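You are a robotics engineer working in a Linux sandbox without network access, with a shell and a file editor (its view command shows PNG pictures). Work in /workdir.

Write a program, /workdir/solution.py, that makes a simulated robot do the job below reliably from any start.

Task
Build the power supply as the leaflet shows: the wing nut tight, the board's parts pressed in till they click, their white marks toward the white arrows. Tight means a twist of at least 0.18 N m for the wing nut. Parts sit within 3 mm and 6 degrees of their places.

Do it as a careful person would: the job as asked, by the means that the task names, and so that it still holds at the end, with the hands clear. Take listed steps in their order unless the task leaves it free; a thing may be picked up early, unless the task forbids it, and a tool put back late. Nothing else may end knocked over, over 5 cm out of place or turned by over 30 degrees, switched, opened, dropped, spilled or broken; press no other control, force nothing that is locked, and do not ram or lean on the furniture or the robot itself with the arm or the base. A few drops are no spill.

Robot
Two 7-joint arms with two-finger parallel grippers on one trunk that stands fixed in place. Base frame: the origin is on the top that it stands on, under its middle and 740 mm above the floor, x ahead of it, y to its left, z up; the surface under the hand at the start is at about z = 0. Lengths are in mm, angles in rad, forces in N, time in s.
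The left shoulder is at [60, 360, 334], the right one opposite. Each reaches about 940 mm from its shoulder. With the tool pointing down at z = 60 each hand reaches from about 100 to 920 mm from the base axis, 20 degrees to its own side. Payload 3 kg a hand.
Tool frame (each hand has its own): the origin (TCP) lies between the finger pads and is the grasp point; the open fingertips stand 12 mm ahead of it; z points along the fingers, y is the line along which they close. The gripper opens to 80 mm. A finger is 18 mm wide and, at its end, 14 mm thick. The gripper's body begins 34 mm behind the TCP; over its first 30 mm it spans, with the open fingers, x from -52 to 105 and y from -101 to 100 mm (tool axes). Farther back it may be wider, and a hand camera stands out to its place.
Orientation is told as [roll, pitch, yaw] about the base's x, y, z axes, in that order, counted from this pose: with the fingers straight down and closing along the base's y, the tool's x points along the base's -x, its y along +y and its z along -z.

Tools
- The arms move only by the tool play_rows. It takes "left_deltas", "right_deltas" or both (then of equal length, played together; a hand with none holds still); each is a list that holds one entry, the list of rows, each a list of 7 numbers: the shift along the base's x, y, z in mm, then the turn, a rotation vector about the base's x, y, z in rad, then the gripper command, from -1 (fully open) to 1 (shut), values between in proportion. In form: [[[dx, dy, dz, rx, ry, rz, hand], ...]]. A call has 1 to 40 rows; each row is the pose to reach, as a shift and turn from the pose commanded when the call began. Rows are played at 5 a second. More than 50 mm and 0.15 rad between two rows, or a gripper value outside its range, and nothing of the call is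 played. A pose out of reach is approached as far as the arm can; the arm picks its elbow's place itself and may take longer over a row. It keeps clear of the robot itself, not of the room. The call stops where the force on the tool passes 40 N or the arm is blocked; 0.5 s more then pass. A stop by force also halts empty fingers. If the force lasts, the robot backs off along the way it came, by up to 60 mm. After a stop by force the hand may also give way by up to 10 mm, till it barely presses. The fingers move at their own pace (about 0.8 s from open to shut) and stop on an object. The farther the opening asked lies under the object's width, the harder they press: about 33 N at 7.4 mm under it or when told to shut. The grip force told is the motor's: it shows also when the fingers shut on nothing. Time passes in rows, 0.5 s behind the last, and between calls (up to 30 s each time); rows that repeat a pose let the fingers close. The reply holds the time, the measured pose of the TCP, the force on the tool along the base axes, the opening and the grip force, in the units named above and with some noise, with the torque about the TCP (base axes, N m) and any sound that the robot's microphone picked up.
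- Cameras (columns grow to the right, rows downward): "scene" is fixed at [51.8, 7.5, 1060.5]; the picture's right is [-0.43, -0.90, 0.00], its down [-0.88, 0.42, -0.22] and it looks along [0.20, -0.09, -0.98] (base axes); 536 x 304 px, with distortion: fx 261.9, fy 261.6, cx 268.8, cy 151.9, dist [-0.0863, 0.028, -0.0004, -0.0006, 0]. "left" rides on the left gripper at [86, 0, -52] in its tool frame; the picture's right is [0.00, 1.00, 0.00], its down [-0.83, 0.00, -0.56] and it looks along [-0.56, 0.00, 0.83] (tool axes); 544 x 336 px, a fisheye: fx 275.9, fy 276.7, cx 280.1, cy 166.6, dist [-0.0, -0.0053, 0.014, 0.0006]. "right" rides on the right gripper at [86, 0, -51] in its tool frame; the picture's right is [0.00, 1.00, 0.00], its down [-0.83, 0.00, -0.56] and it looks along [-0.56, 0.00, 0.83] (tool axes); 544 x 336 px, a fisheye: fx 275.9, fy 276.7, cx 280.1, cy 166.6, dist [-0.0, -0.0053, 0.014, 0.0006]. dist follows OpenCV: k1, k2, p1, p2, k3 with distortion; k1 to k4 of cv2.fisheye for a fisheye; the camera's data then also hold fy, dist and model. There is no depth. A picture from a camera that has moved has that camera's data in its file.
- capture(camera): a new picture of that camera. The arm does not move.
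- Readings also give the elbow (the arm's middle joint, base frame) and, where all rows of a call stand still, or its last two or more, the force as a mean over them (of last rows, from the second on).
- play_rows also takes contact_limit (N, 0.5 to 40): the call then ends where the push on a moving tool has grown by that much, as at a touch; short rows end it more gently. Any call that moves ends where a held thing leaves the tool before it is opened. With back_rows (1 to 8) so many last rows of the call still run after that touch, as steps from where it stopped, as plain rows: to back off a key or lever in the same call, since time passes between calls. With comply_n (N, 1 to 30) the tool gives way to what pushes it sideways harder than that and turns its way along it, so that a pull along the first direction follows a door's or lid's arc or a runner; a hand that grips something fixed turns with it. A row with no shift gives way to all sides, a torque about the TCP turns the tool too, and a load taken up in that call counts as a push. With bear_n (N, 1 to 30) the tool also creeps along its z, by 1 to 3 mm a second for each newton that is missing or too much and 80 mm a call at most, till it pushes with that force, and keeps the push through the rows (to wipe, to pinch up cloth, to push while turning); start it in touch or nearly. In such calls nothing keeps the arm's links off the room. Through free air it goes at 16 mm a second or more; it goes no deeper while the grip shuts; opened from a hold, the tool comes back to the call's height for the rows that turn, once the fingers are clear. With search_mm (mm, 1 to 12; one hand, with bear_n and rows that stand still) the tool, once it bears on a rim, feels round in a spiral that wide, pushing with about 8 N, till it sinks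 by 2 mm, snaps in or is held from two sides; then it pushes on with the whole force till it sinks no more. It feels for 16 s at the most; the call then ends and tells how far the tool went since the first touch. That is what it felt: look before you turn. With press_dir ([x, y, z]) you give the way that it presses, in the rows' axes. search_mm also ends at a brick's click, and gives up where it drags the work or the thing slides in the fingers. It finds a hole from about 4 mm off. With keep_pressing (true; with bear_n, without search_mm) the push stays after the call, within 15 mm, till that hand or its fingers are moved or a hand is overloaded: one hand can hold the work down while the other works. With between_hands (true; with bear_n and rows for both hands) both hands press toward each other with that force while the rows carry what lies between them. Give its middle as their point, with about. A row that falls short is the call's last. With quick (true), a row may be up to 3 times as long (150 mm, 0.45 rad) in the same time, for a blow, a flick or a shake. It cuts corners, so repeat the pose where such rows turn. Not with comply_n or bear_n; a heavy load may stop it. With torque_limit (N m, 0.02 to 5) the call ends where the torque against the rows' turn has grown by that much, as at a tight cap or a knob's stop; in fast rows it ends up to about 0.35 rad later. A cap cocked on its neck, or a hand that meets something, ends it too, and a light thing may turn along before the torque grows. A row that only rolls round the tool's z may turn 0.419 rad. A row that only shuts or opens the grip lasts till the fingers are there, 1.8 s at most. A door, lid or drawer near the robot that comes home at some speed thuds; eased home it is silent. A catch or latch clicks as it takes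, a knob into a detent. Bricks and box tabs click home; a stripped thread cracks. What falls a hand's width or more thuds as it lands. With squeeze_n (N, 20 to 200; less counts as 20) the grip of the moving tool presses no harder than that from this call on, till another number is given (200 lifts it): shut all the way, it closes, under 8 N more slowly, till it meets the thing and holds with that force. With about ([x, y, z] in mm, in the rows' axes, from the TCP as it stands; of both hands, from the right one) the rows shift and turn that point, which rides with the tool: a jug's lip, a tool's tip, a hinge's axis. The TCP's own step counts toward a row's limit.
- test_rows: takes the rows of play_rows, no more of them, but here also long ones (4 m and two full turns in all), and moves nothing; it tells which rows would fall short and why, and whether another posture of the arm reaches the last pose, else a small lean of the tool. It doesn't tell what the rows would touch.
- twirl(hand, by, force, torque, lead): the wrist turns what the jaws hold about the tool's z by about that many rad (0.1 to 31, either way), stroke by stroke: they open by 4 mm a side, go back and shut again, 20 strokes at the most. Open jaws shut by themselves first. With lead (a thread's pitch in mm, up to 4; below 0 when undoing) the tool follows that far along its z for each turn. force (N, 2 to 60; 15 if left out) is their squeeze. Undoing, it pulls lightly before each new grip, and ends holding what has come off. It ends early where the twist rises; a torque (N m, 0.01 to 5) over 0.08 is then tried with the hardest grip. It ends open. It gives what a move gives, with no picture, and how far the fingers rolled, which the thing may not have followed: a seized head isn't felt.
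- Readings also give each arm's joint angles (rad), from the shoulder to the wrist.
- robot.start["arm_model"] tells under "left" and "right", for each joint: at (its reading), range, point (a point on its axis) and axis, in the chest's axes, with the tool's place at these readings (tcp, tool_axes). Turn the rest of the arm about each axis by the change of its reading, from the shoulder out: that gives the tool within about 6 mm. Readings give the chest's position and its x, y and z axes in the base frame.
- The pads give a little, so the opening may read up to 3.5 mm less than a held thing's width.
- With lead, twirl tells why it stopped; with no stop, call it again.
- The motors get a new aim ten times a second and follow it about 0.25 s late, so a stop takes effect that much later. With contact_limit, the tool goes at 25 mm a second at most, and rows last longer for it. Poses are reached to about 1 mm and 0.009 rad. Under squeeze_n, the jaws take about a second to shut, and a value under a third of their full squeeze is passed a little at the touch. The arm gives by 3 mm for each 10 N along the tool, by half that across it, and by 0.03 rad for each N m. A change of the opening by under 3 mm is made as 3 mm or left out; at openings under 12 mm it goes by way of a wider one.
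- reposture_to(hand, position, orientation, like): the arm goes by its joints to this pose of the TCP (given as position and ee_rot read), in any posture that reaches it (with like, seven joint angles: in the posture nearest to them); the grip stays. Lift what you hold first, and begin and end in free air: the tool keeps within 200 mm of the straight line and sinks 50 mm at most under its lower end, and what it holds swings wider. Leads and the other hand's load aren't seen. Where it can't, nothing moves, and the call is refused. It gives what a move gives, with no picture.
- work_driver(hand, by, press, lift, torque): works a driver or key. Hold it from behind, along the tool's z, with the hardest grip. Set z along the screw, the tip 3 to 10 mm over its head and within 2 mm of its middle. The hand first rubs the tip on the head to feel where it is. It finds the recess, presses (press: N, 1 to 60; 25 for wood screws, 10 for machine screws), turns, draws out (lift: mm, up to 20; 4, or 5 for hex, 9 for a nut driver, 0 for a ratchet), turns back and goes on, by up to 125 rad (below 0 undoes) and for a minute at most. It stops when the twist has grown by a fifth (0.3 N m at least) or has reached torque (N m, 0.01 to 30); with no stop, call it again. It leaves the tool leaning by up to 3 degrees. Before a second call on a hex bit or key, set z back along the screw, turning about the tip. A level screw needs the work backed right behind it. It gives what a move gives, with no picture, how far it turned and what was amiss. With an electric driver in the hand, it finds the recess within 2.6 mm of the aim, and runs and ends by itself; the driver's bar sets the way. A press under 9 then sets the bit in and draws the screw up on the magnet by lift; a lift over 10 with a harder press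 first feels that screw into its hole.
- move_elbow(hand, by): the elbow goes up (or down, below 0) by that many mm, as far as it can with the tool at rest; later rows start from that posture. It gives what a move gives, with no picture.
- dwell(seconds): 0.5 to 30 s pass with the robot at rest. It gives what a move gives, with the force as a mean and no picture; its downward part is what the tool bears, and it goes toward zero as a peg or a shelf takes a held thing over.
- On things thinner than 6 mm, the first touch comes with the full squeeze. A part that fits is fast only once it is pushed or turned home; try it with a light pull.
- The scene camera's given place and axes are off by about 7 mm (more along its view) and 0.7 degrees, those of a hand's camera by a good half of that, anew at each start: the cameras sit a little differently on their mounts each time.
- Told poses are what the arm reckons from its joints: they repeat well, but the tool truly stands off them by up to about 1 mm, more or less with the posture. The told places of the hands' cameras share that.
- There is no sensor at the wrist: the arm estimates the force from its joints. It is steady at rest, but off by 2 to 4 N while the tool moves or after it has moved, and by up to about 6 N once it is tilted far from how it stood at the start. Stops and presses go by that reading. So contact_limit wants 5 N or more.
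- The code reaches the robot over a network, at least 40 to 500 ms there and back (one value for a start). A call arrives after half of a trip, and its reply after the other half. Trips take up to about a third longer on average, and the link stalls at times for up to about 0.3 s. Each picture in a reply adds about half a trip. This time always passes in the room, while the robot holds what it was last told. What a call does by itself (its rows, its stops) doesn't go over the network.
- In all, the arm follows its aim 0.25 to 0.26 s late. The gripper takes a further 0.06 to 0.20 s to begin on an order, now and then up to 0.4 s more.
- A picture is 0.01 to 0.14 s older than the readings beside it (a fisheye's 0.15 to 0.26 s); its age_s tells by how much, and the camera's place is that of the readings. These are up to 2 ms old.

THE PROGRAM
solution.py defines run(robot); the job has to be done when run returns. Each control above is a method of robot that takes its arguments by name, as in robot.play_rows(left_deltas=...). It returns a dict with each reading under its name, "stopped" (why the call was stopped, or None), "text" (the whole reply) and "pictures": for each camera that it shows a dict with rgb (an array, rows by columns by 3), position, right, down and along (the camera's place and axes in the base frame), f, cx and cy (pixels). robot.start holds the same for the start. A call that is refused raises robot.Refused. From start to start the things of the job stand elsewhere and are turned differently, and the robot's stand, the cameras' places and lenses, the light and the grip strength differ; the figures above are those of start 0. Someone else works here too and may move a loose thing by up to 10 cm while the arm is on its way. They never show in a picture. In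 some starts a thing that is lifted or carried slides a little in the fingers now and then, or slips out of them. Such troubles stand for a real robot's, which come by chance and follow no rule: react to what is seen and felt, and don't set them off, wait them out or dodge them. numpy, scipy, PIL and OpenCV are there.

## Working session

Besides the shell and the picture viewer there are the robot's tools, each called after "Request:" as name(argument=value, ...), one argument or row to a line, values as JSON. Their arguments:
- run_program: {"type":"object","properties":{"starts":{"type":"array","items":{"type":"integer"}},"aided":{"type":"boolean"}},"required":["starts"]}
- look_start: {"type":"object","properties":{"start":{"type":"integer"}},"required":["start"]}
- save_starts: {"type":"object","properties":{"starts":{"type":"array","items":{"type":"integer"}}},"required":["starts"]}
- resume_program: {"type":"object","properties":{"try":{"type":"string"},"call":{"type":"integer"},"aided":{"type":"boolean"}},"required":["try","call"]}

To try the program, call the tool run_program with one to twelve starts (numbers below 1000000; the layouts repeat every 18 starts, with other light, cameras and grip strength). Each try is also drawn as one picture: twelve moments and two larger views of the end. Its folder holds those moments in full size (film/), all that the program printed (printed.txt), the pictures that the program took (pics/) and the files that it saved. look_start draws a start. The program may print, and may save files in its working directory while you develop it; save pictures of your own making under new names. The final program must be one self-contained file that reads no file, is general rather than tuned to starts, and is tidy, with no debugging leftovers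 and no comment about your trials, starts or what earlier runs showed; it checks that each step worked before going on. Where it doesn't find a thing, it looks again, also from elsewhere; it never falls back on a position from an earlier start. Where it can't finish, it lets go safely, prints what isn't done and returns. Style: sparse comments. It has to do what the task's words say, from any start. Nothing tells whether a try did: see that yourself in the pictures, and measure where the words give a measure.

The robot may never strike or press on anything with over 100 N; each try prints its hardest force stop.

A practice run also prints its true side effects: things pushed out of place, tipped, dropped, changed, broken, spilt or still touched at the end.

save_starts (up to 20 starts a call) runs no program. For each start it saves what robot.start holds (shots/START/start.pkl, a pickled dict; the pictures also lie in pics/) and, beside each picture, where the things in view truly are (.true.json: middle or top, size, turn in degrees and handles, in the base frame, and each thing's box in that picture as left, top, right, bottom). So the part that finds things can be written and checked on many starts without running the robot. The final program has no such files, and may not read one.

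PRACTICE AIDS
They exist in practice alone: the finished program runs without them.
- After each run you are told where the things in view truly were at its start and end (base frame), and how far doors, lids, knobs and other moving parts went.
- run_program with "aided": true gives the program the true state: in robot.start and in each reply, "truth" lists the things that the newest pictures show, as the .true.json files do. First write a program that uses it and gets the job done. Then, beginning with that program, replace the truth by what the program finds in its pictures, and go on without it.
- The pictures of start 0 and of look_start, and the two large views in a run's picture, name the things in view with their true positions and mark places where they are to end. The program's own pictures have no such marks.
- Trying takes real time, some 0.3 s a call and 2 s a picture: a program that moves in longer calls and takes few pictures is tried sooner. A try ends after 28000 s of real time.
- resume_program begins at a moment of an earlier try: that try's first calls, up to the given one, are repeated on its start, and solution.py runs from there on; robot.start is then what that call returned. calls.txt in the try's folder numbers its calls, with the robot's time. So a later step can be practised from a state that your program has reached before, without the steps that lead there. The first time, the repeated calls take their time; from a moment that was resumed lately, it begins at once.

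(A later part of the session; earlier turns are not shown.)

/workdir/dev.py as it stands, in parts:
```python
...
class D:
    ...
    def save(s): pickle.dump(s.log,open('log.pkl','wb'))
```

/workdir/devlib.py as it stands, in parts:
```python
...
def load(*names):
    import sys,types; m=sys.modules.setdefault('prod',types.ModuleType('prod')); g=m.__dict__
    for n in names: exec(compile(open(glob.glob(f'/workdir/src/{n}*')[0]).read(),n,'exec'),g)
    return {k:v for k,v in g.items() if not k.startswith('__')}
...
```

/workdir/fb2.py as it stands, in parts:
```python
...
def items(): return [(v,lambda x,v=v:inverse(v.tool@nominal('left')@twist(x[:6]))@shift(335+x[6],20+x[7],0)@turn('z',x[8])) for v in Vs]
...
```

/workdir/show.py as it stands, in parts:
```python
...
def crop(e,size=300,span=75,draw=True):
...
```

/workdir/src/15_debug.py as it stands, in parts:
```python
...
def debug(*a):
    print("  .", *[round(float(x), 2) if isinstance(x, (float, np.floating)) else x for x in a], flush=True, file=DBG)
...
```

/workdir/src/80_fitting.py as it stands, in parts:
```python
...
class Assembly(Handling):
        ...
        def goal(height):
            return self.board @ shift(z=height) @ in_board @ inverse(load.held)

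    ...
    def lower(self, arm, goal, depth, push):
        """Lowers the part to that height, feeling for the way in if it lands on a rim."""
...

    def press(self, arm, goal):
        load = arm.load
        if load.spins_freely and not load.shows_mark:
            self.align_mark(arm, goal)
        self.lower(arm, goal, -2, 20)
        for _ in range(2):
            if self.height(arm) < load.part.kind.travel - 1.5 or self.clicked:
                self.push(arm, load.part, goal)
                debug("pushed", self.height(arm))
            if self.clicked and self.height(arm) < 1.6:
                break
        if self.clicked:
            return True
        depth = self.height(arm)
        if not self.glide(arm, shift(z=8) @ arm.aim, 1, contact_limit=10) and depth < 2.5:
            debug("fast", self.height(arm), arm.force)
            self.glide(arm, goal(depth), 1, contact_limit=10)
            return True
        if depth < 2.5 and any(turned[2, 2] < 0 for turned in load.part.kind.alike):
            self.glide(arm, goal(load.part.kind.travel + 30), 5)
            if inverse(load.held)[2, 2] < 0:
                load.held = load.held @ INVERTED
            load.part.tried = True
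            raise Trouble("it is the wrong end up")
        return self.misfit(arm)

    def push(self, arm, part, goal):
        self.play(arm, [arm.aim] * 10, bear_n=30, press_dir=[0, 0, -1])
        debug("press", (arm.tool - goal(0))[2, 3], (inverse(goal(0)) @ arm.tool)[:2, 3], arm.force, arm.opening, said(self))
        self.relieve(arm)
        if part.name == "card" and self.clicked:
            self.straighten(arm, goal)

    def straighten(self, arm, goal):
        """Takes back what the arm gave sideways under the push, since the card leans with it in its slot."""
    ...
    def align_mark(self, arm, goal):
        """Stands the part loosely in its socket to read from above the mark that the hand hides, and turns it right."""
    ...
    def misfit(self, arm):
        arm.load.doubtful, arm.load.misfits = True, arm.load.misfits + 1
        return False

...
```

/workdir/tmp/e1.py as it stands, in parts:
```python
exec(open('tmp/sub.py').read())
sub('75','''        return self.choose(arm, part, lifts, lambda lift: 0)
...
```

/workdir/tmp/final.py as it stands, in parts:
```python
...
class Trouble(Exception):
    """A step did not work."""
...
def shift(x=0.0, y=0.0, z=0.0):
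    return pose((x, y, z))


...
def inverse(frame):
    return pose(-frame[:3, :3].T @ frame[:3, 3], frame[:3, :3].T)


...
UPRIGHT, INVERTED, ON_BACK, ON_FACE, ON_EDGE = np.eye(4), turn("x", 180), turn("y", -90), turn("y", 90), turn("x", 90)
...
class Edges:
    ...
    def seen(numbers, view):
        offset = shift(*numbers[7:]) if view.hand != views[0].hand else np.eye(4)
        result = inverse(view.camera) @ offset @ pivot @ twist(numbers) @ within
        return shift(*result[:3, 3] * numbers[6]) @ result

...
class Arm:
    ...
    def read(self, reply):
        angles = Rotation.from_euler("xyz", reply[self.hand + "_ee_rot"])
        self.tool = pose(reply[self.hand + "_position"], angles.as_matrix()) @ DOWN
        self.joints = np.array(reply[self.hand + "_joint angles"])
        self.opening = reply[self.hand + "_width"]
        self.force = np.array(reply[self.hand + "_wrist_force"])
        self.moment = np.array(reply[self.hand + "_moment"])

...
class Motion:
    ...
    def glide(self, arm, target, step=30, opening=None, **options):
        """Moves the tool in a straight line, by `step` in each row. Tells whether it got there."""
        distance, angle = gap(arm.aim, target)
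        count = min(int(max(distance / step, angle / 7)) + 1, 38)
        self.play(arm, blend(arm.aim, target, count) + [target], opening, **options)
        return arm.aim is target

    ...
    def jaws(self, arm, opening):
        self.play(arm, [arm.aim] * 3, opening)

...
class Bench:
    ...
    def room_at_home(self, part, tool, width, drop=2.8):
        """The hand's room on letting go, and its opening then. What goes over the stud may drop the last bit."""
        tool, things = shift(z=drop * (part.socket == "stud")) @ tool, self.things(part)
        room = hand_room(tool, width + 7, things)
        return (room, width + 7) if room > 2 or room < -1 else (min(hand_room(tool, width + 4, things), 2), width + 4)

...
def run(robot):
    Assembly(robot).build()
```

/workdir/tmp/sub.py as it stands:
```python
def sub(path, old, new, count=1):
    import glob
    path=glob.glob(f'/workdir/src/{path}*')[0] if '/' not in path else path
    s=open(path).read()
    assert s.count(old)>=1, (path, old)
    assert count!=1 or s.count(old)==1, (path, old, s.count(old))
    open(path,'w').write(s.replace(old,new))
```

```bash
cd /workdir && grep -c " fast " runs/0[23]*/dbg.txt | grep -v ":0"; python - <<'E'
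from PIL import Image
import glob,json
fs=[glob.glob(f'runs/043_start86/pics/{n}_*.png')[0] for n in (769,771,773,788)]
im=Image.new('RGB',(1400,1000))
for k,f in enumerate(fs):
    p=Image.open(f).convert('RGB').crop((126,110,434,330)).resize((700,500),Image.BICUBIC)
    im.paste(p,(k%2*700,k//2*500)); j=json.load(open(f[:-4]+'.json')); print(f,j['position'],j['right'],j['along'])
im.save('tmp/a.png')
E
for f in runs/037*/dbg.txt runs/041*/dbg.txt runs/035*/dbg.txt; do echo $f; sed -n '/== card/,/== sink/p' $f | grep "touch\|search\| press\|straighten\|pushed\|fitted" | cut -c1-110; done 2>/dev/null | head -130
```

```text
runs/037_start61/dbg.txt:1
runs/043_start86/pics/769_left.png [311.6, -283.6, 153.6] [0.2103, -0.9777, -0.0031] [-0.7707, -0.1638, -0.6157]
runs/043_start86/pics/771_left.png [422.5, -52.9, 129.6] [-0.0064, -1.0, -0.0075] [-0.8233, 0.0095, -0.5675]
runs/043_start86/pics/773_left.png [422.8, -53.3, 80.6] [-0.0085, -0.9999, -0.0155] [-0.8391, 0.0155, -0.5438]
runs/043_start86/pics/788_left.png [426.6, -55.6, 138.2] [-0.0194, -0.9997, -0.0195] [-0.8516, 0.0267, -0.5236]
runs/037_start50/dbg.txt
  . touch 5.88 [-1.12 -0.11] [-0.6 -1.5  0.4] ["stopped in row 5 (left hand): the force on the tool changed by
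  . HEARD ['the left tool went since the first touch: [0.5, 0.1, -5.6]', 'heard: snap', 'stopped in row 4 (lef
  . search 0.62 [ 1.24 -0.15] [ 1.2 -1.4 -3.2] ['the left tool went since the first touch: [0.5, 0.1, -5.6]', 
  . press -0.36 [1.62 0.07] [-6.6  9.2 29.3] 43.2 []
  . straighten 1.38 [ 1.18 -0.17] [2.4 2.5 4.5]
  . fitted 0.84 0.86 0.35 [ 0.21 -0.24 -0.8   0.22  0.26  0.09] (array([2.29, 0.04, 0.43]), -90.0, 2)
runs/037_start56/dbg.txt
  . touch 5.85 [0.05 0.34] [ 0.4 -1.   0.4] ["stopped in row 6 (left hand): the force on the tool changed by a
  . HEARD ['the left tool went since the first touch: [-0.1, 0.4, -6.3]', 'heard: snap', 'stopped in row 4 (le
  . search -0.45 [ 0.21 -0.09] [-0.2  0.5 -0.6] ['the left tool went since the first touch: [-0.1, 0.4, -6.3]'
  . press -0.85 [0.52 0.41] [-6.  12.4 30. ] 43.4 []
  . fitted 0.89 1.42 0.62 [ 0.38 -0.38 -1.31  0.11  0.21 -0.58] (array([ 2.05, -0.11, -0.35]), -91.0, 1)
runs/037_start57/dbg.txt
  . touch 5.47 [2.58 0.22] [-1.2  0.  -0.9] ["stopped in row 5 (right hand): the force on the tool changed by 
  . HEARD ['the right tool went since the first touch: [-0.4, -0.5, -4.2]', 'heard: snap', 'stopped in row 4 (
  . search 0.86 [ 1.34 -0.27] [-2.8 -2.7  2.4] ['the right tool went since the first touch: [-0.4, -0.5, -4.2]
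  . press 0.26 [0.38 0.23] [-9.3 -7.7 30.2] 43.5 []
  . fitted 0.82 0.35 0.5 [-0.24  0.18 -0.18 -0.11  0.4   0.28] (array([ 2.32,  0.27, -0.09]), -90.0, 0)
runs/037_start61/dbg.txt
  . touch 5.89 [-0.51  0.3 ] [-0.2  0.3  1.1] ["stopped in row 5 (right hand): the force on the tool changed b
  . HEARD ['the right tool went since the first touch: [-0.8, 0.1, -6.3]', 'heard: snap', 'stopped in row 4 (r
  . search -0.31 [-0.48  0.89] [-1.2 -0.9  1.9] ['the right tool went since the first touch: [-0.8, 0.1, -6.3]
  . press -0.81 [-0.77 -0.01] [-5.6 -7.7 29.2] 0.8 []
  . fitted 0.76 0.88 1.25 [-0.15 -0.11  0.86  0.19 -1.11 -0.54] (array([ 2.6 , -0.38,  0.34]), -90.0, 0)
runs/037_start62/dbg.txt
  . touch 7.17 [-0.06  0.08] [ 0.3 -0.9  1.3] ["stopped in row 5 (left hand): the force on the tool changed by
  . HEARD ['the left tool went since the first touch: [-0.4, 0.6, -7.1]', 'heard: snap', 'stopped in row 4 (le
  . search -0.03 [ 0.43 -0.01] [-1.3 -1.4  0.6] ['the left tool went since the first touch: [-0.4, 0.6, -7.1]'
  . press -0.23 [0.34 0.89] [-4.7  7.2 28.4] 0.8 []
  . fitted 0.68 2.08 1.23 [-2.07  0.22  0.03  0.67  1.03 -0.06] (array([ 2.45,  0.61, -0.25]), -90.0, 1)
runs/037_start65/dbg.txt
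  . touch 6.89 [0.13 0.04] [1.3 1.1 2. ] ["stopped in row 5 (left hand): the force on the tool changed by as m
  . HEARD ['the left tool went since the first touch: [-0.4, 0.3, -6.5]', 'heard: snap', 'stopped in row 4 (le
  . search -0.01 [ 0.58 -0.14] [1.9 2.6 1.5] ['the left tool went since the first touch: [-0.4, 0.3, -6.5]', '
  . press -0.41 [0.08 0.56] [-1.6 12.  30. ] 0.9 []
  . fitted 0.84 0.36 1.12 [-0.13  0.3   0.16  0.05  1.12 -0.03] (array([ 1.48, -0.07, -0.49]), -90.0, 0)
runs/041_start35/dbg.txt
  . touch 6.68 [2.75 0.23] [-1.8 -1.8  2. ] ["stopped in row 4 (right hand): the force on the tool changed by 
  . HEARD ['the right tool went since the first touch: [-2.1, -0.2, -5.8]', 'heard: snap', 'stopped in row 4 (
  . search 0.84 [2.48 0.13] [0.  0.5 1.6] ['the right tool went since the first touch: [-2.1, -0.2, -5.8]', 'h
  . press 0.47 [1.87 0.32] [-6.7 -4.1 28.2] 43.2 []
  . straighten -2.02 [-1.82  0.22] [-1.7  0.9  6.1]
  . straighten -1.82 [-1.52  0.22] [-7.3  0.1  8.5]
  . straighten -1.52 [-0.52  0.32] [-10.   -1.5   9.4]
  . pushed 0.56
  . fitted 0.8 0.43 1.47 [ 0.22  0.21  0.3  -0.43 -1.21 -0.71] (array([ 2.01, -0.79,  0.52]), -90.0, 0)
runs/041_start44/dbg.txt
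  . touch 8.19 [-0.1   0.06] [ 0.2  0.  -0.9] ["stopped in row 4 (left hand): the force on the tool changed by
  . HEARD ['the left tool went since the first touch: [-0.3, 1.2, -7.6]', 'heard: snap', 'stopped in row 4 (le
  . search 0.39 [ 0.97 -0.13] [ 0.7  0.5 -0.7] ['the left tool went since the first touch: [-0.3, 1.2, -7.6]',
  . press 0.19 [0.57 0.57] [-3.6  9.5 29.7] 0.9 []
  . pushed 0.29
  . fitted 0.9 0.35 0.75 [-0.23  0.26  0.02 -0.26  0.7  -0.05] (array([2.14, 0.65, 0.2 ]), -90.0, 0)
runs/041_start47/dbg.txt
  . touch 8.52 [-0.32  0.06] [ 1.4 -1.9  1.4] ["stopped in row 4 (left hand): the force on the tool changed by
  . HEARD ['the left tool went since the first touch: [-0.6, 0.8, -7.3]', 'heard: snap', 'stopped in row 4 (le
  . search 1.02 [ 0.81 -0.29] [ 1.5 -2.1  1.2] ['the left tool went since the first touch: [-0.6, 0.8, -7.3]',
  . press 0.42 [0.33 0.61] [-4.6  8.4 31.9] 0.9 []
  . pushed 0.72
  . fitted 0.89 0.25 0.56 [-0.01  0.19  0.16 -0.44  0.33 -0.12] (array([ 2.08, -0.48, -0.52]), -90.0, 0)
runs/041_start48/dbg.txt
  . touch 3.96 [0.15 0.06] [-1.3 -0.3 -1.9] ["stopped in row 7 (right hand): the force on the tool changed by 
  . press -0.24 [ 0.71 -0.2 ] [-2.4 -6.4 28.6] 43.4 ['heard: snap']
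  . pushed -0.04
  . fitted 0.87 0.43 0.3 [ 0.16  0.04 -0.4   0.01  0.07  0.3 ] (array([ 1.63,  0.07, -0.32]), -90.0, 1)
runs/041_start63/dbg.txt
  . touch 4.65 [ 1.34 -0.27] [ 2.   3.2 -0.3] ["stopped in row 6 (right hand): the force on the tool changed b
  . press -1.15 [-1.57  0.07] [-4.6  0.8 29.3] 43.5 ['heard: snap']
  . pushed -0.95
  . fitted 0.8 0.47 0.56 [ 0.31  0.17  0.3  -0.46 -0.07 -0.32] (array([ 2.66, -0.71,  0.35]), -90.0, 1)
runs/041_start68/dbg.txt
  . touch 4.62 [-1.53  0.27] [ 0.  -2.1 -1.3] ["stopped in row 6 (left hand): the force on the tool changed by
  . press -0.88 [0.58 0.39] [-5.9  8.6 31.6] 43.4 ['heard: snap']
  . pushed -0.68
  . fitted 0.88 0.92 0.25 [ 0.09 -0.31 -0.86  0.14  0.02  0.2 ] (array([ 2.57,  0.05, -0.34]), -90.0, 1)
runs/035_start11/dbg.txt
  . touch 6.05 [0.16 0.66] [1.  1.2 0.5] ["stopped in row 5 (left hand): the force on the tool changed by as m
  . HEARD ['the left tool went since the first touch: [-0.1, 0.6, -6.4]', 'heard: snap', 'stopped in row 4 (le
  . search -0.25 [0.15 0.04] [0.4 0.  0.5] ['the left tool went since the first touch: [-0.1, 0.6, -6.4]', 'he
  . press -0.66 [0.05 0.44] [ 0.3  9.8 30.6] 43.3 []
  . fitted 0.89 0.45 0.3 [-0.02 -0.2  -0.41  0.17 -0.05 -0.24] (array([ 1.38, -0.26, -0.33]), -90.0, 0)
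  . touch 8.83 [ 0.86 -0.2 ] [-1.1 -0.3  1.2] ["stopped in row 4 (left hand): the force on the tool changed by
  . HEARD ['the left tool went since the first touch: [0.3, -0.3, -7.2]', 'heard: snap', 'stopped in row 4 (le
  . search 0.63 [ 1.22 -0.48] [-0.4  0.1  1.4] ['the left tool went since the first touch: [0.3, -0.3, -7.2]',
  . press 0.33 [ 1.61 -0.38] [ 1.7 10.2 30.3] 14.1 []
  . fitted 0.76 0.51 0.39 [-0.31 -0.37 -0.15 -0.2  -0.2  -0.27] (array([-0.56, -0.12,  0.05]), -90.0, 0)
runs/035_start12/dbg.txt
  . touch 4.73 [0.92 0.23] [2.1 0.3 0.4] ["stopped in row 6 (right hand): the force on the tool changed by as 
  . HEARD ['the right tool went since the first touch: [-0.4, 0.4, -4.6]', 'heard: snap', 'stopped in row 4 (r
  . search 0.13 [1.19 0.54] [-0.4 -0.9  1.4] ['the right tool went since the first touch: [-0.4, 0.4, -4.6]', 
  . press -0.27 [1.28 0.64] [-2.8 -7.7 29.8] 43.5 []
  . straighten -1.39 [-1.29  0.64] [ 1.2 -3.3  8. ]
  . straighten -1.29 [-1.19  0.64] [-2.3 -2.5  8.9]
  . fitted 0.83 1.08 0.63 [-0.51  0.5  -0.81  0.21  0.52 -0.3 ] (array([3.18, 0.03, 0.25]), -90.0, 1)
  . touch 6.27 [ 0.77 -0.07] [-1.1  0.  -1. ] ["stopped in row 6 (left hand): the force on the tool changed by
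  . HEARD ['the left tool went since the first touch: [-0.8, -0.4, -5.1]', 'heard: snap', 'stopped in row 4 (l
  . search 0.58 [0.96 1.  ] [-0.6  1.7  0.9] ['the left tool went since the first touch: [-0.8, -0.4, -5.1]', 
  . press 0.18 [1.15 1.  ] [ 1.9  8.8 28.1] 14.0 []
  . fitted 0.69 0.9 0.93 [-0.77 -0.44 -0.1   0.25 -0.82  0.36] (array([0.93, 0.01, 0.17]), -90.0, 2)
runs/035_start34/dbg.txt
  . touch 5.28 [-0.16 -0.2 ] [-1.2 -2.2  0.5] ["stopped in row 6 (right hand): the force on the tool changed b
  . HEARD ['the right tool went since the first touch: [0.1, -0.2, -5.8]', 'heard: snap', 'stopped in row 4 (r
  . search -0.52 [0.03 0.13] [-1.8 -1.2  0.1] ['the right tool went since the first touch: [0.1, -0.2, -5.8]',
  . press -0.92 [-0.18 -0.07] [ 0.4 -8.3 27.1] 43.5 []
  . fitted 0.88 0.56 0.76 [-0.32  0.26  0.38  0.23 -0.69  0.22] (array([3.49, 0.32, 0.05]), -90.0, 1)
  . touch 7.78 [0.76 0.74] [-2.  -0.7  0.9] ["stopped in row 5 (right hand): the force on the tool changed by 
  . HEARD ['the right tool went since the first touch: [0.2, 0.1, -6.7]', 'heard: snap', 'stopped in row 4 (ri
  . search 0.98 [0.21 0.85] [-0.9  0.4  1.6] ['the right tool went since the first touch: [0.2, 0.1, -6.7]', '
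  . press 0.78 [0.31 0.54] [ 6.3 -6.2 28.3] 14.0 []
  . fitted 0.68 0.38 0.79 [-0.22  0.21  0.23  0.4  -0.32  0.6 ] (array([0.34, 0.63, 0.03]), -90.0, 1)
runs/035_start37/dbg.txt
  . touch 4.2 [ 0.11 -0.33] [-0.5  1.4 -0.6] ["stopped in row 7 (right hand): the force on the tool changed by
  . press -0.6 [ 0.2  -0.54] [-3.1 -5.7 29.8] 43.5 ['heard: snap']
  . fitted 0.87 0.61 0.08 [ 0.    0.23 -0.57  0.04 -0.    0.07] (array([2.38, 0.78, 0.02]), -90.0, 0)
  . touch 8.73 [0.4  0.02] [-1.4 -0.6  1.4] ["stopped in row 5 (left hand): the force on the tool changed by a
  . HEARD ['the left tool went since the first touch: [-0.2, -1.0, -7.9]', 'heard: snap', 'stopped in row 4 (l
  . search 0.63 [0.98 0.36] [-0.5 -0.3  1.7] ['the left tool went since the first touch: [-0.2, -1.0, -7.9]', 
  . press 0.14 [ 1.48 -0.13] [-11.3  10.3  31. ] 13.9 []
  . fitted 0.7 0.62 0.78 [-0.31 -0.54 -0.02  0.62  0.31 -0.36] (array([ 0.37,  0.31, -0.08]), -90.0, 0)
runs/035_start49/dbg.txt
  . touch 4.08 [1.65 0.33] [-1.1  1.2  0.7] ["stopped in row 6 (right hand): the force on the tool changed by 
  . press -1.21 [-0.5   1.17] [-4.1  0.5 30.1] 0.8 ['heard: snap']
  . fitted 0.71 0.27 1.15 [ 0.26  0.02 -0.06 -0.01  1.14 -0.15] (array([ 2.19,  0.34, -0.17]), -90.0, 1)
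  . touch 10.08 [-0.37 -0.61] [ 0.5 -0.1  1.5] ["stopped in row 3 (left hand): the force on the tool changed b
  . HEARD ['the left tool went since the first touch: [-0.2, 0.1, -7.0]', 'heard: snap', 'stopped in row 4 (le
  . search 0.88 [ 0.71 -0.37] [ 1.2 -1.   3.1] ['the left tool went since the first touch: [-0.2, 0.1, -7.0]',
  . press 0.58 [ 0.9  -0.77] [ 2.3 10.1 30.7] 23.0 []
  . fitted 0.72 1.26 0.27 [ 0.14 -0.35  1.21  0.18  0.07  0.19] (array([-0.97,  0.18,  0.24]), -89.0, 1)
runs/035_start5/dbg.txt
```

View /workdir/tmp/a.png

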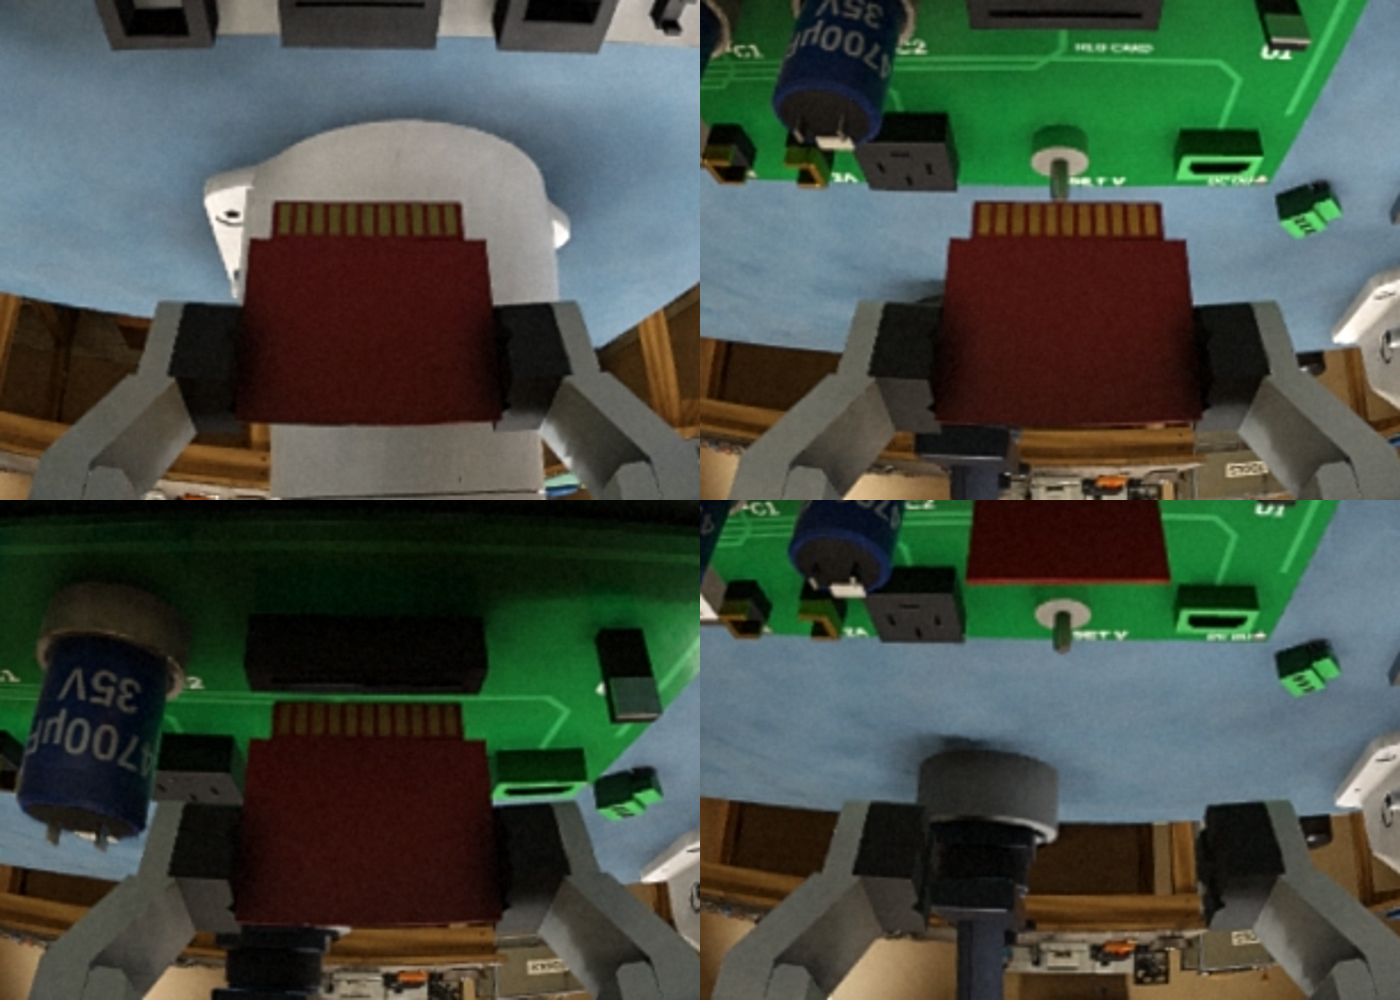

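```bash
cd /workdir && grep -n -B22 -A6 " fast " runs/037_start61/dbg.txt | cut -c1-260; cat runs/0[234]*/dbg.txt | grep -o "heard: [a-z ,]*" | sort | uniq -c
```

```text
249-  . load 29.6 0.7 0.77  [ 0.02  0.12 -0.11] 0.51 [-0.73  0.17  0.46] 0.32 (array([-0.35,  0.48, -0.79]), 135.0, 90)
250-  . handover 2.36 (0, 270, 0) [ 0.  0. 12.] 0.0 [391.4    9.79 261.77]
251-  . load 29.6 0.82 0.83  [-0.02  0.03  0.03] 0.91 [-1.35  0.11  1.04] 1.11 (array([-0.56, -0.01, -0.06]), -180.0, 111)
252-  . close_in 26 0.92 1.48 [-0.2   0.75 -0.49  0.05 -0.11  0.25] (array([ 0.02,  0.52, -0.52]), -180.0, 111)
253-  . close_in 0 0.91 2.05 [-0.35  1.42  0.55  0.04  0.03  0.22] (array([ 0.91, -1.35, -0.41]), -180.0, 111)
254-  . close_in None 0.9 1.87 [-0.28  1.46  0.59  0.04 -0.03  0.05] (array([ 0.91, -0.42, -0.47]), -180.0, 111)
255-  . grip 20.2 21 [-0.07  0.06  0.12 -0.21 -0.02  0.17] 43.6
256-  . marks [0. 0. 0.]
257-  . forces [-0.4  2.  -2.1] [ 2.  -2.9  0.6]
258-  . load 20.2 0.84 0.84  [-0.05  0.03 -0.06] 0.37 [-0.03  0.02 -0.07] 0.36 (array([ 0.92, -1.04, -0.27]), -180.0, 111)
259-  . load 20.2 0.8 0.79  [-0.04  0.01  0.14] 0.95 [0.04 0.01 0.08] 0.96 (array([ 0.49, -0.67,  0.99]), 90.0, 180)
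260-  . board 0.85 [-0.09 -0.37 -0.18  0.01 -0.06  0.03]
261-  . load 20.2 0.71 0.72  [-0.03  0.03  0.08] 0.13 [-0.62  0.04  0.49] 0.13 (array([ 0.22, -0.6 ,  0.52]), 90.0, 179)
262-  . board 0.82 [-0.07  0.7   0.07 -0.05  0.07 -0.07]
263-  . touch 19.14 [0.44 0.09] [-0.3  0.1  0.7] ["stopped in row 5 (right hand): the force on the tool changed by as much as was asked; the commanded pose now lies on the row's line, as far along as t"]
264-  . search 0.54 [1.78 3.17] [9.5 9.6 3.4] ['the right tool went since the first touch: [-3.2, -1.6, -0.1]']
265-  . press 0.44 [1.78 3.17] [ 1.4  3.6 31.1] 20.2 []
266-  . astray None 8.83 0.0 [ 0.47  0.34  0.11  2.57 -0.18  0.23 -0.8 ]
267-  . relieve [8.6 8.7 6.4]
268-  . press 0.44 [1.78 3.17] [ 1.5  3.6 31.2] 20.2 []
269-  . astray None 8.86 0.0 [ 0.47  0.34  0.11  2.57 -0.18  0.23 -0.8 ]
270-  . relieve [8.6 8.8 6.5]
271:  . fast 3.25 [ 3.5  7.  -0.1]
272-  . board 0.84 [-2.89 -2.14  0.02  0.09 -0.06 -1.24]
273-  . fitted 0.82 0.09 0.54 [ 0.07  0.    0.06 -0.01  0.03  0.54] (array([0.74, 0.01, 0.14]), 89.0, 180)
274-  . == fuse 158 1085.3
275-  . locate [(1.25, 0.79, 0), (1.24, 0.79, 0), (1.05, 0.78, 66), (1.06, 0.79, 82), (1.08, 0.8, 119), (1.07, 0.8, 154), (1.04, 0.77, 26)]
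276-  . inspect fuse 2 0.79 1.51 [ 292.13 -335.31    5.2 ] 0.06 (array([ 0.13, -0.31,  0.2 ]), 38.0, 0)
277-  . choice right (0, 90, 0) 5.99 1.84
    730 heard: snap
     26 heard: thud
```

```bash
cd /workdir && cat > tmp/audit.py <<'E'
import sys,json,glob,numpy as np
def audit(run):
    fs=sorted(glob.glob(f'{run}/pics/*.json'),key=lambda f:int(f.split('/')[-1].split('_')[0]))
    fs=[f for f in fs if int(f.split('/')[-1].split('_')[0])>0]
    calls=[l.split() for l in open(f'{run}/calls.txt')]
    caps=[i for i,c in enumerate(calls) if c[3]=='capture']
    t=np.array([float(c[1]) for c in calls]); d=np.diff(t,prepend=0)
    tcp=[]
    for f in fs:
        j=json.load(open(f)); R=np.array([j['right'],j['down'],j['along']]).T
        tcp.append(np.array(j['position'])+R@np.array([0,42.5,91.4]))
    lat=np.median(d[[c for c in caps]])
    for k in range(len(caps)-1):
        a=caps[k]; b=a+1
        while b<len(calls) and calls[b][3]=='play_rows': b+=1
        seq=d[a+1:b]-lat
        presses=np.sum(np.abs(seq[2:]-2.5)<0.25)
        if 6<=len(seq)<25 and presses>=2:
            print(run[5:],calls[a][0],np.round(tcp[k]).astype(int),' '.join(f'{x:.1f}' for x in seq),'->',calls[b][3])
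for r in sys.argv[1:]: audit(r)
E
python tmp/audit.py runs/037_start61 runs/036* runs/038* runs/042* runs/043*
```

```text
037_start61 506 [ 421 -105   68] 1.7 1.4 19.9 2.5 1.0 2.5 1.3 2.5 1.9 1.3 1.3 1.1 -> capture
037_start61 550 [347  54  48] 1.5 1.2 2.5 2.5 1.1 1.1 1.3 1.3 1.1 -> capture
036_start51 523 [ 421 -105   66] 1.6 3.3 2.5 1.0 1.1 2.4 1.1 1.1 2.3 2.4 1.7 6.0 -> reposture_to
036_start52 520 [ 370 -104   64] 1.5 3.3 2.5 1.1 1.1 2.4 1.1 2.3 2.5 1.7 6.1 -> reposture_to
036_start53 519 [ 421 -206   67] 1.6 1.6 18.1 2.5 1.2 1.1 2.6 1.1 1.2 2.2 1.8 1.4 1.3 1.2 -> capture
036_start55 391 [420   5  69] 1.7 1.5 2.5 2.5 1.1 1.1 1.2 1.3 1.1 -> capture
038_start73 630 [349 -50  60] 1.7 1.4 2.5 2.5 1.1 1.3 1.3 1.2 -> capture
038_start74 520 [ 321 -206   66] 1.6 3.3 2.5 1.1 1.1 2.4 1.2 1.0 2.3 2.5 1.7 -> reposture_to
038_start74 587 [ 321 -207   58] 1.6 1.5 6.1 2.5 1.1 1.0 2.5 1.1 1.1 2.3 2.4 1.7 -> reposture_to
038_start75 346 [372  55  57] 1.5 1.2 2.6 2.5 1.1 1.1 1.7 1.1 1.1 -> capture
038_start76 497 [ 420 -104   66] 1.6 3.6 2.5 1.1 1.1 2.6 1.1 1.1 2.3 2.6 1.7 6.3 -> reposture_to
038_start77 493 [ 420 -155   65] 1.8 3.3 2.5 1.2 1.1 2.5 1.1 1.1 2.6 2.6 1.7 6.9 -> reposture_to
038_start77 568 [349   4  48] 1.5 1.6 2.7 2.5 1.1 1.4 1.3 1.1 -> capture
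042_start80 670 [325   1  62] 1.7 1.5 2.7 2.5 1.2 1.7 1.2 1.1 -> capture
042_start80 854 [250  53  48] 1.6 1.7 2.6 2.6 1.1 1.7 1.2 1.1 -> capture
042_start81 534 [422 -97  63] 1.9 1.5 2.6 2.5 1.1 1.1 1.4 1.3 1.2 -> capture
042_start83 425 [321   0  70] 1.7 1.4 2.5 2.5 1.1 1.1 1.3 1.3 1.1 -> capture
042_start83 536 [ 320 -103   68] 1.8 1.6 4.5 2.5 1.1 2.6 1.1 1.1 2.3 2.5 1.7 7.9 -> reposture_to
042_start83 685 [248   1  67] 1.5 1.6 7.5 2.5 1.1 2.5 1.1 1.8 1.1 1.1 -> capture
042_start83 737 [250 -52  62] 1.6 1.6 2.6 2.6 1.1 1.7 1.3 1.2 -> capture
043_start84 712 [300 -53  62] 1.7 1.6 2.6 2.6 1.1 1.4 1.3 1.2 -> capture
043_start85 548 [ 322 -203   68] 1.8 2.2 2.6 1.1 1.1 2.6 1.1 1.1 2.6 2.5 1.8 -> reposture_to
043_start86 603 [322  52  69] 1.6 1.3 2.6 2.6 1.1 1.9 1.3 1.3 -> capture
043_start86 709 [323 -52  67] 1.5 1.3 6.6 1.0 2.5 1.2 2.5 1.1 2.0 0.9 1.3 1.1 1.2 -> capture
043_start87 455 [421   1  68] 1.7 1.4 2.7 2.5 1.0 1.1 1.4 1.3 1.1 -> capture
043_start87 557 [ 420 -104   67] 1.6 3.3 2.5 1.0 1.1 2.5 1.1 1.1 2.5 2.5 1.7 8.2 -> reposture_to
043_start88 465 [ 370 -104   66] 1.7 3.4 2.4 1.1 2.5 1.0 2.3 2.5 1.7 6.7 -> reposture_to
043_start88 532 [298  54  48] 1.6 1.5 2.4 2.5 1.1 1.8 1.1 1.1 -> capture
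043_start89 465 [ 423 -150   66] 1.6 1.2 6.1 2.5 1.0 2.7 2.2 1.9 1.3 1.1 -> capture
043_start89 525 [ 421 -204   70] 1.8 3.2 2.5 1.0 1.1 2.4 1.1 1.1 2.2 2.5 1.7 6.9 -> reposture_to
043_start89 763 [ 347 -149   64] 1.6 1.6 2.7 2.4 1.1 1.0 1.7 1.3 1.1 -> capture
```

```bash
cd /workdir
python - <<'E'
exec(open('tmp/sub.py').read())
s=open('src/80_fitting.py').read()
a=s.index('    def press(self, arm, goal):'); b=s.index('    def push(self')
s=s[:a]+'''    def press(self, arm, goal):
        """Presses the part in. Only a click counts as home."""
        load, kind = arm.load, arm.load.part.kind
        if load.spins_freely and not load.shows_mark:
            self.align_mark(arm, goal)
        self.lower(arm, goal, -2, 20)
        for again in (False, True):
            if again and not self.clicked and self.height(arm) < 5:
                self.regrip(arm, goal)
            if self.height(arm) < kind.travel - 1.5 or self.clicked:
                self.push(arm, load.part, goal)
                debug("pushed", self.height(arm))
            if self.clicked and (again or self.height(arm) < 1.6):
                return True
        depth = self.height(arm)
        self.glide(arm, shift(z=8) @ arm.aim, 2)
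        if depth < 2.5 and any(turned[2, 2] < 0 for turned in kind.alike):
            self.glide(arm, goal(kind.travel + 30), 5)
            if inverse(load.held)[2, 2] < 0:
                load.held = load.held @ INVERTED
            load.part.tried = True
            raise Trouble("it is the wrong end up")
        return self.misfit(arm)

    def regrip(self, arm, goal):
        """Takes a fresh hold of a part that stands in its socket, which frees it of any side load."""
        height = self.height(arm)
        self.jaws(arm, self.room_at_home(arm.load.part, goal(0), arm.load.width)[1])
        arm.aim = arm.tool
        self.glide(arm, goal(height), 2)
        self.jaws(arm, 0)
        debug("regrip", height, self.height(arm), (inverse(goal(0)) @ arm.tool)[:2, 3], arm.opening, arm.force)

'''+s[b:]
open('src/80_fitting.py','w').write(s)
E
cat ana.py; cat > tmp/ends.py <<'E'
import sys,glob,pickle,numpy as np
Z=dict(seat=16,transformer=26,disc=41,nut=57,capacitor=40,card=41,sink=31,fuse=30,relay=36,knob=35,plug=31)
for f in sorted(sum((glob.glob(f'runs/{r}*/log.pkl') for r in sys.argv[1:]),[])):
    L=pickle.load(open(f,'rb')); seen={}
    for e in L:
        if e.get('board') is None or 'parts' not in e: continue
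        for k,(n,_,fit) in enumerate(e['parts']):
            if fit is None: continue
            p=(e['board']@fit)[:3,3]; n={'toroid':'transformer'}.get(n,n)
            for t in e['truth'] or []:
                if t['name'].split()[-1]==n and np.linalg.norm(p-t['centre'])<12: seen[k]=(n,t['centre'][2],t.get('yaw'),t.get('tilt'))
    bad=[v for k,v in seen.items() if abs(v[1]-Z[v[0]])>0.9 or v[3]>3 and v[0] not in('fuse',) or k>3 and abs(abs(v[2])-90)>3]
    print(f[5:17],len(seen),bad)
E
python tmp/ends.py 029 030 032 037 040 041
```

```text
import sys,glob,re
for d in sorted(glob.glob(f'runs/{sys.argv[1]}*')):
    out=[]
    for l in open(d+'/dbg.txt'):
        w=l.split()[1:]
        if not w: continue
        if w[0]=='==': out.append(f'\n  {w[1][:4]}@{w[2]}:')
        elif w[0]=='plan': out.append(w[1][5:8]+w[2][0].upper())
        elif w[0]=='TROUBLE': out.append('['+' '.join(w[1:])[-16:]+']')
        elif w[0] in('SLIPPED','FAILED','refused','lay','examine','forgotten'): out.append({'examine':'ex','refused':'ref'}.get(w[0],w[0]))
        elif w[0]=='no': out.append('noroute')
        elif w[0]=='HEARD' and 'thud' in l: out.append('THUD')
    t=' '.join(out)
    t=re.sub(r'((?: \S+| \[[^]]*\]){1,5}?)\1{2,}',lambda m:f' ({m.group(1)} )x{len(m.group(0))//len(m.group(1))}',t)
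    print(d,''.join('\n'+x[:int(sys.argv[2]) if len(sys.argv)>2 else 300] for x in t.split('\n') if '[' in x or 'ref' in x or 'noroute' in x))
029_start19/ 12 []
029_start26/ 12 []
029_start27/ 12 []
029_start32/ 12 []
030_start18/ 12 []
030_start20/ 12 []
030_start21/ 12 [('relay', 37.0, -90.0, 4)]
030_start22/ 12 []
030_start23/ 12 []
030_start24/ 12 []
030_start25/ 12 []
030_start30/ 12 [('capacitor', 40.0, -82.0, 0)]
030_start33/ 12 []
032_start34/ 6 []
032_start37/ 6 []
032_start38/ 12 []
032_start45/ 12 []
032_start49/ 12 []
037_start50/ 12 []
037_start56/ 12 []
037_start57/ 12 []
037_start61/ 12 [('sink', 31.0, 89.0, 180)]
037_start62/ 12 [('transformer', 26.0, -134.0, 180)]
037_start65/ 12 []
040_start39/ 12 []
040_start40/ 12 []
040_start41/ 12 []
040_start42/ 12 []
041_start35/ 12 []
041_start44/ 12 [('transformer', 26.0, -10.0, 180)]
041_start47/ 12 []
041_start48/ 12 []
041_start63/ 12 []
041_start68/ 12 []
```

```bash
cd /workdir && ls
```

```text
ana.py
ba.py
cam0.py
chk.py
dbg.txt
dev.py
devlib.py
exp.py
exp2.py
exp3.py
exp4.py
exp5.py
exp6.py
expbase.py
fb2.py
fin.py
fitboard.py
fitparts.py
kin0.py
kin1.py
mk.sh
mont.py
old
parts0.py
pics
rs.sh
runs
shots
show.py
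solution.py
src
start0
tmp
```

```bash
cd /workdir && wc -l src/*.py && cat tmp/ends.py && ls runs | tail -40
```

```text
    84 src/10_base.py
    22 src/15_debug.py
   113 src/20_shape.py
    72 src/25_models.py
   151 src/27_parts.py
   192 src/30_view.py
   106 src/32_search.py
    42 src/34_calib.py
   160 src/36_locate.py
   195 src/38_survey.py
   104 src/45_grasp.py
   127 src/50_arm.py
   261 src/55_motion.py
   204 src/60_bench.py
   258 src/70_looking.py
   319 src/75_handling.py
   293 src/80_fitting.py
     4 src/85_run.py
  2707 total
import sys,glob,pickle,numpy as np
Z=dict(seat=16,transformer=26,disc=41,nut=57,capacitor=40,card=41,sink=31,fuse=30,relay=36,knob=35,plug=31)
for f in sorted(sum((glob.glob(f'runs/{r}*/log.pkl') for r in sys.argv[1:]),[])):
    L=pickle.load(open(f,'rb')); seen={}
    for e in L:
        if e.get('board') is None or 'parts' not in e: continue
        for k,(n,_,fit) in enumerate(e['parts']):
            if fit is None: continue
            p=(e['board']@fit)[:3,3]; n={'toroid':'transformer'}.get(n,n)
            for t in e['truth'] or []:
                if t['name'].split()[-1]==n and np.linalg.norm(p-t['centre'])<12: seen[k]=(n,t['centre'][2],t.get('yaw'),t.get('tilt'))
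    bad=[v for k,v in seen.items() if abs(v[1]-Z[v[0]])>0.9 or v[3]>3 and v[0] not in('fuse',) or k>3 and abs(abs(v[2])-90)>3]
    print(f[5:17],len(seen),bad)
036_start51
036_start52
036_start53
036_start54
036_start55
037_start50
037_start56
037_start57
037_start61
037_start62
037_start65
038_start72
038_start73
038_start74
038_start75
038_start76
038_start77
039_start74
040_start39
040_start40
040_start41
040_start42
041_start35
041_start44
041_start47
041_start48
041_start63
041_start68
042_start78
042_start79
042_start80
042_start81
042_start82
042_start83
043_start84
043_start85
043_start86
043_start87
043_start88
043_start89
```

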